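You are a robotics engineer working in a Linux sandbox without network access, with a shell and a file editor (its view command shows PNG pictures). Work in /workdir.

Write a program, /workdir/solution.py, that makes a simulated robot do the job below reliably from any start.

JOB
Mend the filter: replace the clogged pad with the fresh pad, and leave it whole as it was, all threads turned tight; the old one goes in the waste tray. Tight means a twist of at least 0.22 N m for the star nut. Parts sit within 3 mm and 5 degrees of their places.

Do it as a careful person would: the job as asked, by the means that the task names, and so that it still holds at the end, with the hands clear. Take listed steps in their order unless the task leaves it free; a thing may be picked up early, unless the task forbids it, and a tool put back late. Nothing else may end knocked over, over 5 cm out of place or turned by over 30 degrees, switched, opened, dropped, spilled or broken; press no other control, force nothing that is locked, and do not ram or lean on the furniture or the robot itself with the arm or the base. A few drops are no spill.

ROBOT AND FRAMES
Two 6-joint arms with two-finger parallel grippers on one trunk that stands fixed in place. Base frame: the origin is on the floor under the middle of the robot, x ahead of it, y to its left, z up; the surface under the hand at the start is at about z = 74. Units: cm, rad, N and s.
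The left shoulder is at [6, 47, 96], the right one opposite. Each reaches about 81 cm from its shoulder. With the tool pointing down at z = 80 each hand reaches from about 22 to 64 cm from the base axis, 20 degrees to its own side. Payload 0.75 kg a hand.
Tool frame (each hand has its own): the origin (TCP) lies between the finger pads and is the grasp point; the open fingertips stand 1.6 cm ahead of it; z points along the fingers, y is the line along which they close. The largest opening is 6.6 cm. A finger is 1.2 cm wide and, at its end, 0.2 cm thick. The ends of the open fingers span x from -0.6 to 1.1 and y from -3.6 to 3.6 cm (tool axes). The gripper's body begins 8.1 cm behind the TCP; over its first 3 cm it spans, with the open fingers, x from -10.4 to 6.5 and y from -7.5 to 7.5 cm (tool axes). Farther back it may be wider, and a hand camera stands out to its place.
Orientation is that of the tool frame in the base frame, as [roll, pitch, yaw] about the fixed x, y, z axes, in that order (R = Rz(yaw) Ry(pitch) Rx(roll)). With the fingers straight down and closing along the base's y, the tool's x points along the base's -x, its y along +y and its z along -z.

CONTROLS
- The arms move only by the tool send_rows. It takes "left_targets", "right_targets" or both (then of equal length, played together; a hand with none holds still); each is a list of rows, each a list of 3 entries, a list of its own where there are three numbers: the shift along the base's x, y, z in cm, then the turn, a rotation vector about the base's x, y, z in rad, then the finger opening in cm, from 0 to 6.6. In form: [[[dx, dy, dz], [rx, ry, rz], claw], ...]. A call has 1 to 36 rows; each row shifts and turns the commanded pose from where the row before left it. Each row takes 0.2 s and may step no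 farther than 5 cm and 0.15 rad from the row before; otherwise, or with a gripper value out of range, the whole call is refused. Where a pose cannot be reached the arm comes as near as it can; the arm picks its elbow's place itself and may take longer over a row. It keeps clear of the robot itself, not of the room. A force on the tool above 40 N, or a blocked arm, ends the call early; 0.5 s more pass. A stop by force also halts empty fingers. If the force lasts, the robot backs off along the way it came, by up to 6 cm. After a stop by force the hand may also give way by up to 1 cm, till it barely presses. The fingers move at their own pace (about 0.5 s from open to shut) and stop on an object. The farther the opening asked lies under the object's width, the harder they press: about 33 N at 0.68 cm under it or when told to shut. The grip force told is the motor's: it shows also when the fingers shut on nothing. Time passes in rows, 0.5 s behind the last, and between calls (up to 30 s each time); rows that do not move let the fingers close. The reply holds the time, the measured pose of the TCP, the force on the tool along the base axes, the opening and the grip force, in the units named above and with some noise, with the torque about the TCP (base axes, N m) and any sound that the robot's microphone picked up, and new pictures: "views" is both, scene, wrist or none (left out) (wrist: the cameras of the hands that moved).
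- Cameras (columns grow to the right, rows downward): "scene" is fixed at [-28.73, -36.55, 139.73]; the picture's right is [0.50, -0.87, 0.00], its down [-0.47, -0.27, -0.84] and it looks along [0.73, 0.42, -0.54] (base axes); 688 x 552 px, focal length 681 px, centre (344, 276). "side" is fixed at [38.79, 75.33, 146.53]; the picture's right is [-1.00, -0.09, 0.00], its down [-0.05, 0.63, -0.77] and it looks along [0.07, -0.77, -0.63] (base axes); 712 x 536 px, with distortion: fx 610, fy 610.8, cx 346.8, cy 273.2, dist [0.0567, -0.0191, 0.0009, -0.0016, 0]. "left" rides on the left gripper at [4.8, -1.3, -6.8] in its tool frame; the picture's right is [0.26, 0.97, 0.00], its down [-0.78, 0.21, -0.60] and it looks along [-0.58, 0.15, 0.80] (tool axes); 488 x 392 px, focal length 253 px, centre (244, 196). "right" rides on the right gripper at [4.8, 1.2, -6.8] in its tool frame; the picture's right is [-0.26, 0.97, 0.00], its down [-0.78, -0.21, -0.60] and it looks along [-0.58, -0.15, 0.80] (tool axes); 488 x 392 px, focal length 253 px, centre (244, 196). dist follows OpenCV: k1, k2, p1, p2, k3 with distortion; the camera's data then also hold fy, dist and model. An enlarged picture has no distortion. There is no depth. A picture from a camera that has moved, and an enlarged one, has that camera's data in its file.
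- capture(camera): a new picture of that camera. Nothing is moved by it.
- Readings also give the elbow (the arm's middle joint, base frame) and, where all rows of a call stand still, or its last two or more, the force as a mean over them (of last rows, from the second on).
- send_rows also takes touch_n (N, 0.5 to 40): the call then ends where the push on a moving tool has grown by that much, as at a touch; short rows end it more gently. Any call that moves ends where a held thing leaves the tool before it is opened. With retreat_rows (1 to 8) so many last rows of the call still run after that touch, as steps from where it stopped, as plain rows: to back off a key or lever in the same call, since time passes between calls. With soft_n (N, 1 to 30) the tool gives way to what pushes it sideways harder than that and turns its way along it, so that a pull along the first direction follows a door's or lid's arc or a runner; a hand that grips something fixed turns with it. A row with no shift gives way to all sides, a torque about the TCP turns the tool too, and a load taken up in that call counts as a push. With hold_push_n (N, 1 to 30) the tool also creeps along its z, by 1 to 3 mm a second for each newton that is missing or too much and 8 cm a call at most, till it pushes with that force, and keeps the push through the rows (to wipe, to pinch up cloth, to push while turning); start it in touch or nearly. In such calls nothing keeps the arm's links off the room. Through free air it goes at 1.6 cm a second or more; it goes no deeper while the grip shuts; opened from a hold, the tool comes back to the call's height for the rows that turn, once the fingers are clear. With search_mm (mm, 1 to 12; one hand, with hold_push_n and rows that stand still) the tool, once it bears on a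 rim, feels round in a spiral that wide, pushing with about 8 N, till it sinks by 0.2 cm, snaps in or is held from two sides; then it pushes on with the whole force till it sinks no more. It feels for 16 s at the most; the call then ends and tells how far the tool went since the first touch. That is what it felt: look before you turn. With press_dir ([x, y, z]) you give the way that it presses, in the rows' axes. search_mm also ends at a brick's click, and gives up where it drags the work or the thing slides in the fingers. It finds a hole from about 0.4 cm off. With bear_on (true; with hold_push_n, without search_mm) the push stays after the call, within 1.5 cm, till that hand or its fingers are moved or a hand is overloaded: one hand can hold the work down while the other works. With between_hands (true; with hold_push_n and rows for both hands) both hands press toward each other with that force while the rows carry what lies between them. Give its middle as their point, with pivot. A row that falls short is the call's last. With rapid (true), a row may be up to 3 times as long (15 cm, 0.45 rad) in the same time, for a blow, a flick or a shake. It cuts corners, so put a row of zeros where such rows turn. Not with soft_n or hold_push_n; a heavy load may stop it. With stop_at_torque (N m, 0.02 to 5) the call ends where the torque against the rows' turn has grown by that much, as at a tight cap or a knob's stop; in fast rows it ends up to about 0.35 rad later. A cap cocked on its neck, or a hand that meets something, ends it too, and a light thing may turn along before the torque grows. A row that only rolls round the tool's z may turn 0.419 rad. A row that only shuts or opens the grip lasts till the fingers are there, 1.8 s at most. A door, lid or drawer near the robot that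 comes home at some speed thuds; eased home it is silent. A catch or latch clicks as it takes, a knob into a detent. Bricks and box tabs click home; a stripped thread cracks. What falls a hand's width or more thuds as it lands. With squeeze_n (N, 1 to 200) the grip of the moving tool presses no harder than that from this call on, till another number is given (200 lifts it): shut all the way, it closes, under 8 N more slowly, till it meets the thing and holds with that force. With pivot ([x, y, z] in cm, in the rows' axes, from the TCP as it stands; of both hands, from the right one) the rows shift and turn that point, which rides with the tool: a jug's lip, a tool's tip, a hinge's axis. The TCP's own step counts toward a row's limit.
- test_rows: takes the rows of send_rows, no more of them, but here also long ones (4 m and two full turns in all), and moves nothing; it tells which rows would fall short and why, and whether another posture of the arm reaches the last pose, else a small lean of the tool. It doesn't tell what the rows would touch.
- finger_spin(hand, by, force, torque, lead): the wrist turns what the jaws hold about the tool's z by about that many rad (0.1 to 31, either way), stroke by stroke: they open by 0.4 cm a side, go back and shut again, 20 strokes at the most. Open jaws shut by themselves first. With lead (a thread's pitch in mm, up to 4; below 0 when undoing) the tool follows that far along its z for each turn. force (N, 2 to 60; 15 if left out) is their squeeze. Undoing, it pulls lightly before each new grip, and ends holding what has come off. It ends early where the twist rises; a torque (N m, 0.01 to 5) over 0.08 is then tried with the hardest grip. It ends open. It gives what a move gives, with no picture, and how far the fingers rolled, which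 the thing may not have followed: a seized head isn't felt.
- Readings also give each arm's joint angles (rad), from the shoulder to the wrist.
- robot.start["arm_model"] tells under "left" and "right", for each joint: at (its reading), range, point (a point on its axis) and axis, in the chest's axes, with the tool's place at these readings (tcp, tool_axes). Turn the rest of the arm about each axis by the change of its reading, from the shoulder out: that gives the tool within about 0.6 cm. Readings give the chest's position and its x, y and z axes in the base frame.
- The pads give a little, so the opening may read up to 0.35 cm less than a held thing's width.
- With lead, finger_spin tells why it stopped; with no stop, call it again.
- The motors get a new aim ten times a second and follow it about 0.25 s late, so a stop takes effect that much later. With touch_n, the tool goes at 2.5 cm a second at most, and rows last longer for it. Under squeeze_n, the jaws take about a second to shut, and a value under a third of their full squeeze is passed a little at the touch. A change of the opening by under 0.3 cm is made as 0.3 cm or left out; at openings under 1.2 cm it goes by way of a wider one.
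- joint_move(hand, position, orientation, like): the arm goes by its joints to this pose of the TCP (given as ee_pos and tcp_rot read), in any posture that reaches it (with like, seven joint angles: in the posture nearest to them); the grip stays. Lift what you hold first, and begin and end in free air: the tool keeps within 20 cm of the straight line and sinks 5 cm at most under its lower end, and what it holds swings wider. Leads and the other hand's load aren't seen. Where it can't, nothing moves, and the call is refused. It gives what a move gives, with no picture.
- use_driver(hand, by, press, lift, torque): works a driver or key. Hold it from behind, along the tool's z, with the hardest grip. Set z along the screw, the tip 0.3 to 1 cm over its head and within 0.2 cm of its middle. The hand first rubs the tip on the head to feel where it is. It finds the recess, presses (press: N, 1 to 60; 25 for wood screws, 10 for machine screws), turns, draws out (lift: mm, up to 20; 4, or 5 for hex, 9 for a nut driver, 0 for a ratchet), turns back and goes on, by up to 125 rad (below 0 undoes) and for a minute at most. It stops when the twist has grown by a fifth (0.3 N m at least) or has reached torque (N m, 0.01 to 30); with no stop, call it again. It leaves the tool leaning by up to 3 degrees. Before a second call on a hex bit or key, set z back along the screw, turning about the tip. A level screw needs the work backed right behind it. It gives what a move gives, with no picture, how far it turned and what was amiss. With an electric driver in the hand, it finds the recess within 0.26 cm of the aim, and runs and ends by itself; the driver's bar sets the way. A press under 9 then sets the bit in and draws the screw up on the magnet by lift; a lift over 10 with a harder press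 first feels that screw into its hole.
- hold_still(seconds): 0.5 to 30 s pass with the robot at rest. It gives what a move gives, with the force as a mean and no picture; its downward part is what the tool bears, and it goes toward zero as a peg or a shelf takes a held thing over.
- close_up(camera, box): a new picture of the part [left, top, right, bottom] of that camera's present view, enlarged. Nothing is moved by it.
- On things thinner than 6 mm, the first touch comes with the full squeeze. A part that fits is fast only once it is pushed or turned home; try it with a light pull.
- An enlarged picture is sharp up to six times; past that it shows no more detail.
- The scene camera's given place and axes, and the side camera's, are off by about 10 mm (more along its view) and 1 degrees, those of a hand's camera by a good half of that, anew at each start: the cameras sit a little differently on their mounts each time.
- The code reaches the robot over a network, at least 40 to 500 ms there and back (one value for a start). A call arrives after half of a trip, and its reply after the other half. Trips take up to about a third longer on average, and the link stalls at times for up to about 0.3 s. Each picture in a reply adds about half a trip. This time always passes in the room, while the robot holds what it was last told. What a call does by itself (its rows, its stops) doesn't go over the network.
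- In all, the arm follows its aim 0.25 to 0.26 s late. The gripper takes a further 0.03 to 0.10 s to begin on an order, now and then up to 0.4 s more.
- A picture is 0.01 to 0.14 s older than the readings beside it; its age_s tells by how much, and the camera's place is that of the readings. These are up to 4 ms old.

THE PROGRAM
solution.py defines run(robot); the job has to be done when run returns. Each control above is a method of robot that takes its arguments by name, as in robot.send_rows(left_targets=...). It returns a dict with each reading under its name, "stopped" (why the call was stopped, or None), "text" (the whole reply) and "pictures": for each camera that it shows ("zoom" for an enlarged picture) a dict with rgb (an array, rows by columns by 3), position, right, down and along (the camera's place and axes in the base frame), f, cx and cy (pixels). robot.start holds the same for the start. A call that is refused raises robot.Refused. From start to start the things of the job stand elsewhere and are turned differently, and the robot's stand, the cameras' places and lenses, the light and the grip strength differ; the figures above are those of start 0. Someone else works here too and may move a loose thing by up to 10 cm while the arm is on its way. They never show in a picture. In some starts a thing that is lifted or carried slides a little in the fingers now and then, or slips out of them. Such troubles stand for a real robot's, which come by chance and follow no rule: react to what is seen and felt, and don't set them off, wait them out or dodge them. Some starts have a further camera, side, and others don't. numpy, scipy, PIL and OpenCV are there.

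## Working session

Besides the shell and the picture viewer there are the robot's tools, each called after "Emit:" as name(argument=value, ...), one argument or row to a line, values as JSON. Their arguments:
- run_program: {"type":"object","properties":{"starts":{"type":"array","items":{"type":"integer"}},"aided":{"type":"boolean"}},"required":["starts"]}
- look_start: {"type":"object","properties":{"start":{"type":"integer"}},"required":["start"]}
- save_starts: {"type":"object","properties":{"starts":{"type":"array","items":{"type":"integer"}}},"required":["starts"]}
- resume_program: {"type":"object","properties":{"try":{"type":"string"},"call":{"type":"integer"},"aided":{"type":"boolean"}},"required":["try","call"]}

Start 0 reads:
time: 0.0
left_ee_pos: [29.25, 20.08, 112.3]
left_tcp_rot: [3.126, -0.012, 3.14]
left_contact_force: [0.1, 0.3, -0.9]
left_ft_torque: [-0.01, 0.01, -0.04]
left_finger_gap: 6.59
left_grasp_force: 0.1
left_joint angles: [0.859, 0.023, 0.0, 1.332, 0.0, 1.806, 0.855]
left_elbow: [10.4, 41.99, 125.89]
right_ee_pos: [33.99, -9.15, 100.62]
right_tcp_rot: [-3.122, -0.014, -3.138]
right_contact_force: [-0.6, 0.5, -0.1]
right_ft_torque: [0.0, -0.02, 0.02]
right_finger_gap: 6.59
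right_grasp_force: 0.0
right_joint angles: [0.934, 0.415, 0.0, 1.171, 0.0, 1.58, 0.929]
right_elbow: [16.4, -32.9, 120.99]
chest position: [0.01, -0.0, 96.0]
chest axes: [[1.0, 0.0, 0.0], [0.0, 1.0, 0.0], [0.0, 0.0, 1.0]]
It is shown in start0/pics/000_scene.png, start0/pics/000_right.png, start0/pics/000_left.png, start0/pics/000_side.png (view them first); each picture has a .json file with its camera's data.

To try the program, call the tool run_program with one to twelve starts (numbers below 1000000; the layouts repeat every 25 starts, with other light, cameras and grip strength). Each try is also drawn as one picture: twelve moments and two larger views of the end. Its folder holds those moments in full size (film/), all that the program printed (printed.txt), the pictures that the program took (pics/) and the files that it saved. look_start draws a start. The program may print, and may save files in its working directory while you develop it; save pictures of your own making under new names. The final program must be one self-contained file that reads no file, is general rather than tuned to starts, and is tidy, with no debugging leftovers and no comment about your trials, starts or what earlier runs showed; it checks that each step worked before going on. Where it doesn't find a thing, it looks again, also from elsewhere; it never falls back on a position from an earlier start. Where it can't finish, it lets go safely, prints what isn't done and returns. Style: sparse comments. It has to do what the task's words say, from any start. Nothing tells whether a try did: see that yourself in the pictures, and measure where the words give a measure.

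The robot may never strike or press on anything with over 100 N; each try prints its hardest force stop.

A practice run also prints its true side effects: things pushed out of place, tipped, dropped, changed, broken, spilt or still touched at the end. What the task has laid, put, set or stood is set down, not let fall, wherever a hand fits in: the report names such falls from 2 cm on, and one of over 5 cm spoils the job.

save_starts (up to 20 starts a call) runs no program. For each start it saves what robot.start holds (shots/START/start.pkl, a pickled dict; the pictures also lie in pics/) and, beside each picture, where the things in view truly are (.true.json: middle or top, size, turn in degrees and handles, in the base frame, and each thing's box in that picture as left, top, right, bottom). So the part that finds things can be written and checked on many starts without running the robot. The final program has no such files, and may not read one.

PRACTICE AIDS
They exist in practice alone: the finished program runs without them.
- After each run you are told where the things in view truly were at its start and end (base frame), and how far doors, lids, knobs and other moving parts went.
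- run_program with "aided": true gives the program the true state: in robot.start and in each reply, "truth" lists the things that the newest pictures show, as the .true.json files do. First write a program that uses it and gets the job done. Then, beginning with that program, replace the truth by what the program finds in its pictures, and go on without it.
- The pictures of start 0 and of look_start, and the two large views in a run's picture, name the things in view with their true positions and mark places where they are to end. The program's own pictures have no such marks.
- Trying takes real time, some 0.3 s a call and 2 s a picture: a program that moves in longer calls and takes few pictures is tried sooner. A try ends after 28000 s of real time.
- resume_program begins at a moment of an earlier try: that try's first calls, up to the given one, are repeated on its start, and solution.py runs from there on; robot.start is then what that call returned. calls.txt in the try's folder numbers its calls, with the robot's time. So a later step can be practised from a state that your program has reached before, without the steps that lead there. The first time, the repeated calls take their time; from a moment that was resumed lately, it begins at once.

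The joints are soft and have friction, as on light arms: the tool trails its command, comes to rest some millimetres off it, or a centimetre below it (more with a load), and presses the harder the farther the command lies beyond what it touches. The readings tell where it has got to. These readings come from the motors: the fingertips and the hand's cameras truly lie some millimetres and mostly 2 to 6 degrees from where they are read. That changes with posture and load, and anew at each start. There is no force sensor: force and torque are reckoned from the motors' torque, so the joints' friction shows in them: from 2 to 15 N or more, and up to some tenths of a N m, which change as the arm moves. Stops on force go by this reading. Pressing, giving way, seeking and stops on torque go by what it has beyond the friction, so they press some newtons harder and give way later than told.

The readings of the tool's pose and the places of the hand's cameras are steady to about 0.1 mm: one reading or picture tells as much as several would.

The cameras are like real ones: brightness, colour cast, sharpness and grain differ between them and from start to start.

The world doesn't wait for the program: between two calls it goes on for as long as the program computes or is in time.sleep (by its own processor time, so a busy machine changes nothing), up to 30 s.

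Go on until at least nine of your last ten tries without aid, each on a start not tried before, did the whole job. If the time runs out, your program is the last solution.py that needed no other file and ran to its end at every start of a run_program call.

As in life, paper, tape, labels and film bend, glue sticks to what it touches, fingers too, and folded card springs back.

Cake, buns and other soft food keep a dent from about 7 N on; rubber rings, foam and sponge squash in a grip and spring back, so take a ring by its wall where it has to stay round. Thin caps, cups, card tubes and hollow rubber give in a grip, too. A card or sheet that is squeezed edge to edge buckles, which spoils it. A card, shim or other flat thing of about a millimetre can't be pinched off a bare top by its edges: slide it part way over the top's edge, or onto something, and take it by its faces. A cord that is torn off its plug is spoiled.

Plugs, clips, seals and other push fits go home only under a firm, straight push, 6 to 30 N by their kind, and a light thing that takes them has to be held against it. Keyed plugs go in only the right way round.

```bash
cd /workdir; ls -laR . | head -50; cat start0/pics/*.json; nproc; python3 -V; pip list 2>/dev/null
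```

```text
.:
total 16
drwxr-xr-x  4 agent agent 4096 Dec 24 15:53 .
drwxr-xr-x 22 root  root  4096 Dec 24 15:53 ..
drwxr-xr-x  2 agent agent 4096 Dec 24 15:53 pics
drwxr-xr-x  3 agent agent 4096 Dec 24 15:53 start0

./pics:
total 8
drwxr-xr-x 2 agent agent 4096 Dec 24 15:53 .
drwxr-xr-x 4 agent agent 4096 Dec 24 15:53 ..

./start0:
total 12
drwxr-xr-x 3 agent agent 4096 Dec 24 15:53 .
drwxr-xr-x 4 agent agent 4096 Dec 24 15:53 ..
drwxr-xr-x 2 agent agent 4096 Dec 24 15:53 pics

./start0/pics:
total 1628
drwxr-xr-x 2 agent agent   4096 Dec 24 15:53 .
drwxr-xr-x 3 agent agent   4096 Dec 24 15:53 ..
-rw-r--r-- 1 agent agent    196 Jan  1  1970 000_left.json
-rw-r--r-- 1 agent agent 282041 Jan  1  1970 000_left.png
-rw-r--r-- 1 agent agent    196 Jan  1  1970 000_right.json
-rw-r--r-- 1 agent agent 267633 Jan  1  1970 000_right.png
-rw-r--r-- 1 agent agent    198 Jan  1  1970 000_scene.json
-rw-r--r-- 1 agent agent 541882 Jan  1  1970 000_scene.png
-rw-r--r-- 1 agent agent    276 Jan  1  1970 000_side.json
-rw-r--r-- 1 agent agent 541085 Jan  1  1970 000_side.png
{"position": [24.63, 18.79, 119.16], "right": [-0.2549, 0.9668, 0.0181], "down": [0.7836, 0.1956, 0.5896], "along": [0.5666, 0.1645, -0.8074], "f": 252.8, "cx": 244.0, "cy": 196.0, "age_s": 0.042}{"position": [29.27, -7.76, 107.57], "right": [0.2514, 0.9676, -0.022], "down": [0.7852, -0.1906, 0.5891], "along": [0.5659, -0.1654, -0.8078], "f": 252.8, "cx": 244.0, "cy": 196.0, "age_s": 0.02}{"position": [-28.73, -36.55, 139.73], "right": [0.5005, -0.8657, 0.0], "down": [-0.4674, -0.2702, -0.8418], "along": [0.7287, 0.4213, -0.5399], "f": 681.2, "cx": 344.0, "cy": 276.0, "age_s": 0.063}{"position": [38.79, 75.33, 146.53], "right": [-0.9964, -0.0853, 0.0], "down": [-0.0541, 0.6322, -0.7729], "along": [0.0659, -0.7701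, -0.6346], "f": 610.0, "cx": 346.8, "cy": 273.2, "fy": 610.8, "dist": [0.0567, -0.0191, 0.0009, -0.0016, 0], "model": "radial", "age_s": 0.089}2
Python 3.13.15
```

View /workdir/start0/pics/000_scene.png

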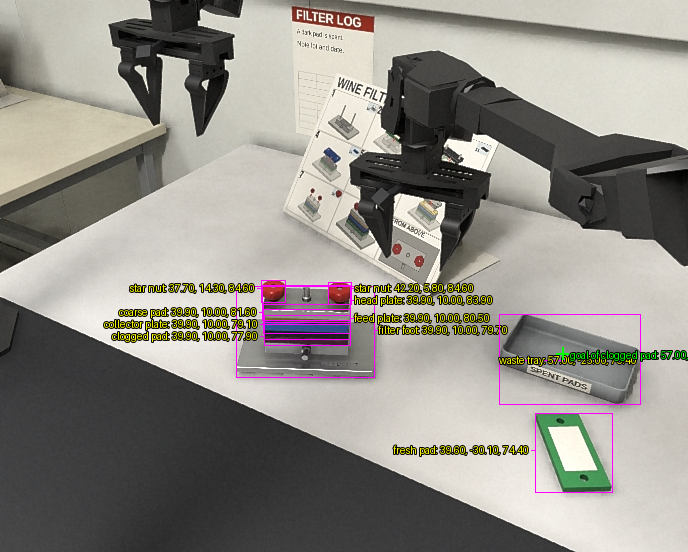

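View /workdir/start0/pics/000_right.png

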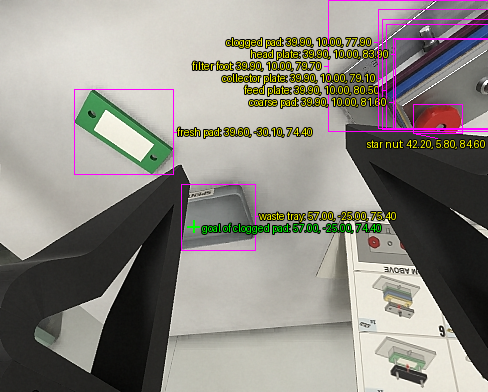

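View /workdir/start0/pics/000_left.png

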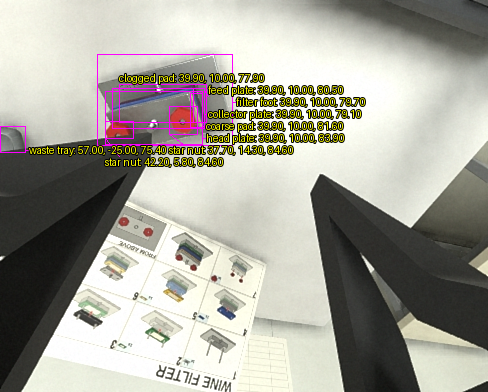

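View /workdir/start0/pics/000_side.png

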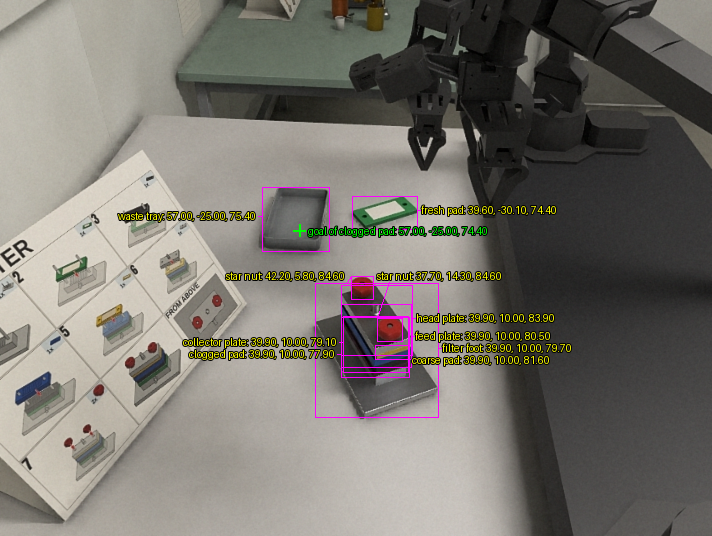

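Emit:
save_starts(
  starts=[0,1,2,3,4,5,6,7,8,9,10,11,12,13,14,15,16,17,18,19],
)

```text
shots/0: start.pkl, pics/000_scene.true.json, pics/000_right.true.json, pics/000_left.true.json, pics/000_side.true.json
shots/1: start.pkl, pics/000_scene.true.json, pics/000_right.true.json, pics/000_left.true.json, pics/000_side.true.json
shots/2: start.pkl, pics/000_scene.true.json, pics/000_right.true.json, pics/000_left.true.json, pics/000_side.true.json
shots/3: start.pkl, pics/000_scene.true.json, pics/000_right.true.json, pics/000_left.true.json, pics/000_side.true.json
shots/4: start.pkl, pics/000_scene.true.json, pics/000_right.true.json, pics/000_left.true.json, pics/000_side.true.json
shots/5: start.pkl, pics/000_scene.true.json, pics/000_right.true.json, pics/000_left.true.json, pics/000_side.true.json
shots/6: start.pkl, pics/000_scene.true.json, pics/000_right.true.json, pics/000_left.true.json, pics/000_side.true.json
shots/7: start.pkl, pics/000_scene.true.json, pics/000_right.true.json, pics/000_left.true.json, pics/000_side.true.json
shots/8: start.pkl, pics/000_scene.true.json, pics/000_right.true.json, pics/000_left.true.json, pics/000_side.true.json
shots/9: start.pkl, pics/000_scene.true.json, pics/000_right.true.json, pics/000_left.true.json, pics/000_side.true.json
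shots/10: start.pkl, pics/000_scene.true.json, pics/000_right.true.json, pics/000_left.true.json, pics/000_side.true.json
shots/11: start.pkl, pics/000_scene.true.json, pics/000_right.true.json, pics/000_left.true.json, pics/000_side.true.json
shots/12: start.pkl, pics/000_scene.true.json, pics/000_right.true.json, pics/000_left.true.json, pics/000_side.true.json
shots/13: start.pkl, pics/000_scene.true.json, pics/000_right.true.json, pics/000_left.true.json, pics/000_side.true.json
shots/14: start.pkl, pics/000_scene.true.json, pics/000_right.true.json, pics/000_left.true.json, pics/000_side.true.json
shots/15: start.pkl, pics/000_scene.true.json, pics/000_right.true.json, pics/000_left.true.json, pics/000_side.true.json
shots/16: start.pkl, pics/000_scene.true.json, pics/000_right.true.json, pics/000_left.true.json, pics/000_side.true.json
shots/17: start.pkl, pics/000_scene.true.json, pics/000_right.true.json, pics/000_left.true.json, pics/000_side.true.json
shots/18: start.pkl, pics/000_scene.true.json, pics/000_right.true.json, pics/000_left.true.json, pics/000_side.true.json
shots/19: start.pkl, pics/000_scene.true.json, pics/000_right.true.json, pics/000_left.true.json, pics/000_side.true.json
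```

```bash
cd /workdir; ls -R shots/0; cat shots/0/pics/000_scene.true.json; python3 -c "
import pickle,numpy as np
d=pickle.load(open('shots/0/start.pkl','rb'))
for k,v in d.items():
    if k!='pictures': print(k,':',v)
for k,v in d['pictures'].items(): print(k,{a:(b.shape if a=='rgb' else b) for a,b in v.items()})
"; python3 -c "
import numpy,scipy,cv2,PIL;print(numpy.__version__,scipy.__version__,cv2.__version__,PIL.__version__)
import matplotlib"; free -g
```

```text
shots/0:
pics
start.pkl

shots/0/pics:
000_left.json
000_left.png
000_left.true.json
000_right.json
000_right.png
000_right.true.json
000_scene.json
000_scene.png
000_scene.true.json
000_side.json
000_side.png
000_side.true.json
{"time_s": 0.0, "things": [{"name": "filter foot", "centre": [39.9, 10.0, 79.7], "size": [20.0, 12.0, 11.5], "yaw": -62.0, "tilt": 0, "foot_top_z": [74.0, 85.5], "box": [236, 286, 374, 377]}, {"name": "fresh pad", "centre": [39.6, -30.1, 74.4], "size": [12.4, 5.8, 0.9], "yaw": -148.0, "tilt": 0, "foot_top_z": [74.0, 74.9], "box": [535, 413, 612, 492]}, {"name": "collector plate", "centre": [39.9, 10.0, 79.1], "size": [12.4, 5.0, 1.4], "yaw": -62.0, "tilt": 0, "foot_top_z": [78.4, 79.8], "box": [264, 315, 350, 339]}, {"name": "feed plate", "centre": [39.9, 10.0, 80.5], "size": [12.4, 5.8, 1.4], "yaw": -62.0, "tilt": 0, "foot_top_z": [79.8, 81.2], "box": [263, 309, 350, 333]}, {"name": "coarse pad", "centre": [39.9, 10.0, 81.6], "size": [12.4, 5.0, 0.9], "yaw": -62.0, "tilt": 0, "foot_top_z": [81.2, 82.1], "box": [263, 304, 350, 324]}, {"name": "head plate", "centre": [39.9, 10.0, 83.9], "size": [12.4, 5.8, 3.6], "yaw": -62.0, "tilt": 0, "foot_top_z": [82.1, 85.7], "box": [262, 285, 350, 320]}, {"name": "star nut", "centre": [37.7, 14.3, 84.6], "size": [3.6, 3.6, 2.2], "yaw": -62.0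, "tilt": 0, "foot_top_z": [83.5, 85.7], "box": [261, 280, 285, 302]}, {"name": "star nut", "centre": [42.2, 5.8, 84.6], "size": [3.6, 3.6, 2.2], "yaw": -62.0, "tilt": 0, "foot_top_z": [83.5, 85.7], "box": [328, 282, 351, 304]}, {"name": "clogged pad", "centre": [39.9, 10.0, 77.9], "size": [12.4, 5.8, 0.9], "yaw": -62.0, "tilt": 0, "foot_top_z": [77.5, 78.4], "box": [264, 322, 350, 345]}, {"name": "scrap", "top": [57.0, -25.0, 74.4], "size": [17.4, 10.4], "yaw": -90.0}, {"name": "waste tray", "centre": [57.0, -25.0, 75.4], "size": [18.0, 11.0, 2.8], "yaw": -90.0, "tilt": 0, "foot_top_z": [74.0, 76.8], "box": [499, 314, 640, 404]}]}stopped : None
text : time: 0.0
left_ee_pos: [29.25, 20.08, 112.3]
left_tcp_rot: [3.126, -0.012, 3.14]
left_contact_force: [0.1, 0.3, -0.9]
left_ft_torque: [-0.01, 0.01, -0.04]
left_finger_gap: 6.59
left_grasp_force: 0.1
left_joint angles: [0.859, 0.023, 0.0, 1.332, 0.0, 1.806, 0.855]
left_elbow: [10.4, 41.99, 125.89]
right_ee_pos: [33.99, -9.15, 100.62]
right_tcp_rot: [-3.122, -0.014, -3.138]
right_contact_force: [-0.6, 0.5, -0.1]
right_ft_torque: [0.0, -0.02, 0.02]
right_finger_gap: 6.59
right_grasp_force: 0.0
right_joint angles: [0.934, 0.415, 0.0, 1.171, 0.0, 1.58, 0.929]
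right_elbow: [16.4, -32.9, 120.99]
chest position: [0.01, -0.0, 96.0]
chest axes: [[1.0, 0.0, 0.0], [0.0, 1.0, 0.0], [0.0, 0.0, 1.0]]
time : 0.0
left_ee_pos : [29.25, 20.08, 112.3]
left_tcp_rot : [3.126, -0.012, 3.14]
left_contact_force : [0.1, 0.3, -0.9]
left_ft_torque : [-0.01, 0.01, -0.04]
left_finger_gap : 6.59
left_grasp_force : 0.1
left_joint angles : [0.859, 0.023, 0.0, 1.332, 0.0, 1.806, 0.855]
left_elbow : [10.4, 41.99, 125.89]
right_ee_pos : [33.99, -9.15, 100.62]
right_tcp_rot : [-3.122, -0.014, -3.138]
right_contact_force : [-0.6, 0.5, -0.1]
right_ft_torque : [0.0, -0.02, 0.02]
right_finger_gap : 6.59
right_grasp_force : 0.0
right_joint angles : [0.934, 0.415, 0.0, 1.171, 0.0, 1.58, 0.929]
right_elbow : [16.4, -32.9, 120.99]
chest position : [0.01, -0.0, 96.0]
chest axes : [[1.0, 0.0, 0.0], [0.0, 1.0, 0.0], [0.0, 0.0, 1.0]]
arm_model : {'left': {'at': [0.85835, 0.02339, 0.0, 1.33204, -0.00017, 1.80659, 0.85591], 'range': [[-3.05433, 3.05433], [-1.81514, 1.22173], [0.0, 0.0], [0.03491, 3.10669], [-3.05433, 3.05433], [-1.8326, 2.19911], [-3.05433, 3.05433]], 'point': [[6.0, 47.0, -4.8], [6.0, 47.0, 0.0], [6.0, 47.0, 0.0], [10.35, 41.96, 29.85], [23.12, 27.18, 34.13], [29.51, 19.78, 36.26], [29.37, 19.95, 25.79]], 'axis': [[0.0, 0.0, -1.0], [0.7568, 0.6537, 0.0], [0.0, 0.0, 0.0], [0.7568, 0.6537, 0.0], [-0.6386, 0.7393, -0.2137], [0.7568, 0.6537, 0.0001], [0.0132, -0.0155, 0.9998]], 'slides': [False, False, False, False, False, False, False], 'tcp': [29.25, 20.09, 16.29], 'tool_axes': [[-0.9999, 0.0015, 0.0124], [0.0017, 0.9999, 0.0155], [-0.0124, 0.0155, -0.9998]]}, 'right': {'at': [0.93393, 0.41539, 0.0, 1.17059, 0.0007, 1.57935, 0.92904], 'range': [[-3.05433, 3.05433], [-1.81514, 1.22173], [0.0, 0.0], [0.03491, 3.10669], [-3.05433, 3.05433], [-1.8326, 2.19911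], [-3.05433, 3.05433]], 'point': [[6.0, -47.0, -4.81], [6.0, -47.0, 0.0], [6.0, -47.0, 0.0], [16.44, -32.89, 25.05], [28.33, -16.81, 24.74], [34.28, -8.77, 24.59], [34.12, -8.96, 14.12]], 'axis': [[0.0, 0.0, 1.0], [-0.804, 0.5946, 0.0], [0.0, 0.0, 0.0], [-0.804, 0.5946, 0.0], [0.5946, 0.8039, -0.0153], [-0.804, 0.5946, 0.0007], [-0.0147, -0.0188, -0.9997]], 'slides': [False, False, False, False, False, False, False], 'tcp': [33.99, -9.14, 4.62], 'tool_axes': [[-0.9999, -0.004, 0.014], [-0.0042, 0.9998, -0.0187], [-0.0139, -0.0188, -0.9997]]}}
scene {'position': array([-28.73, -36.55, 139.73]), 'right': array([ 0.5005, -0.8657,  0.    ]), 'down': array([-0.4674, -0.2702, -0.8418]), 'along': array([ 0.7287,  0.4213, -0.5399]), 'f': 681.2, 'cx': 344.0, 'cy': 276.0, 'age_s': 0.063, 'rgb': (552, 688, 3)}
right {'position': array([ 29.27,  -7.76, 107.57]), 'right': array([ 0.2514,  0.9676, -0.022 ]), 'down': array([ 0.7852, -0.1906,  0.5891]), 'along': array([ 0.5659, -0.1654, -0.8078]), 'f': 252.8, 'cx': 244.0, 'cy': 196.0, 'age_s': 0.02, 'rgb': (392, 488, 3)}
left {'position': array([ 24.63,  18.79, 119.16]), 'right': array([-0.2549,  0.9668,  0.0181]), 'down': array([0.7836, 0.1956, 0.5896]), 'along': array([ 0.5666,  0.1645, -0.8074]), 'f': 252.8, 'cx': 244.0, 'cy': 196.0, 'age_s': 0.042, 'rgb': (392, 488, 3)}
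side {'position': array([ 38.79,  75.33, 146.53]), 'right': array([-0.9964, -0.0853,  0.    ]), 'down': array([-0.0541,  0.6322, -0.7729]), 'along': array([ 0.0659, -0.7701, -0.6346]), 'f': 610.0, 'cx': 346.8, 'cy': 273.2, 'fy': 610.8, 'dist': array([ 0.0567, -0.0191,  0.0009, -0.0016,  0.    ]), 'model': 'radial', 'age_s': 0.089, 'rgb': (536, 712, 3)}
2.3.5 1.16.1 4.12.0 12.3.0
               total        used        free      shared  buff/cache   available
Mem:               3           0           3           0           0           3
Swap:              0           0           0Traceback (most recent call last):
  File "<string>", line 3, in <module>
    import matplotlib
ModuleNotFoundError: No module named 'matplotlib'
```

Emit:
save_starts(
  starts=[20,21,22,23,24],
)

```text
shots/20: start.pkl, pics/000_scene.true.json, pics/000_right.true.json, pics/000_left.true.json, pics/000_side.true.json
shots/21: start.pkl, pics/000_scene.true.json, pics/000_right.true.json, pics/000_left.true.json, pics/000_side.true.json
shots/22: start.pkl, pics/000_scene.true.json, pics/000_right.true.json, pics/000_left.true.json, pics/000_side.true.json
shots/23: start.pkl, pics/000_scene.true.json, pics/000_right.true.json, pics/000_left.true.json, pics/000_side.true.json
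shots/24: start.pkl, pics/000_scene.true.json, pics/000_right.true.json, pics/000_left.true.json, pics/000_side.true.json
```

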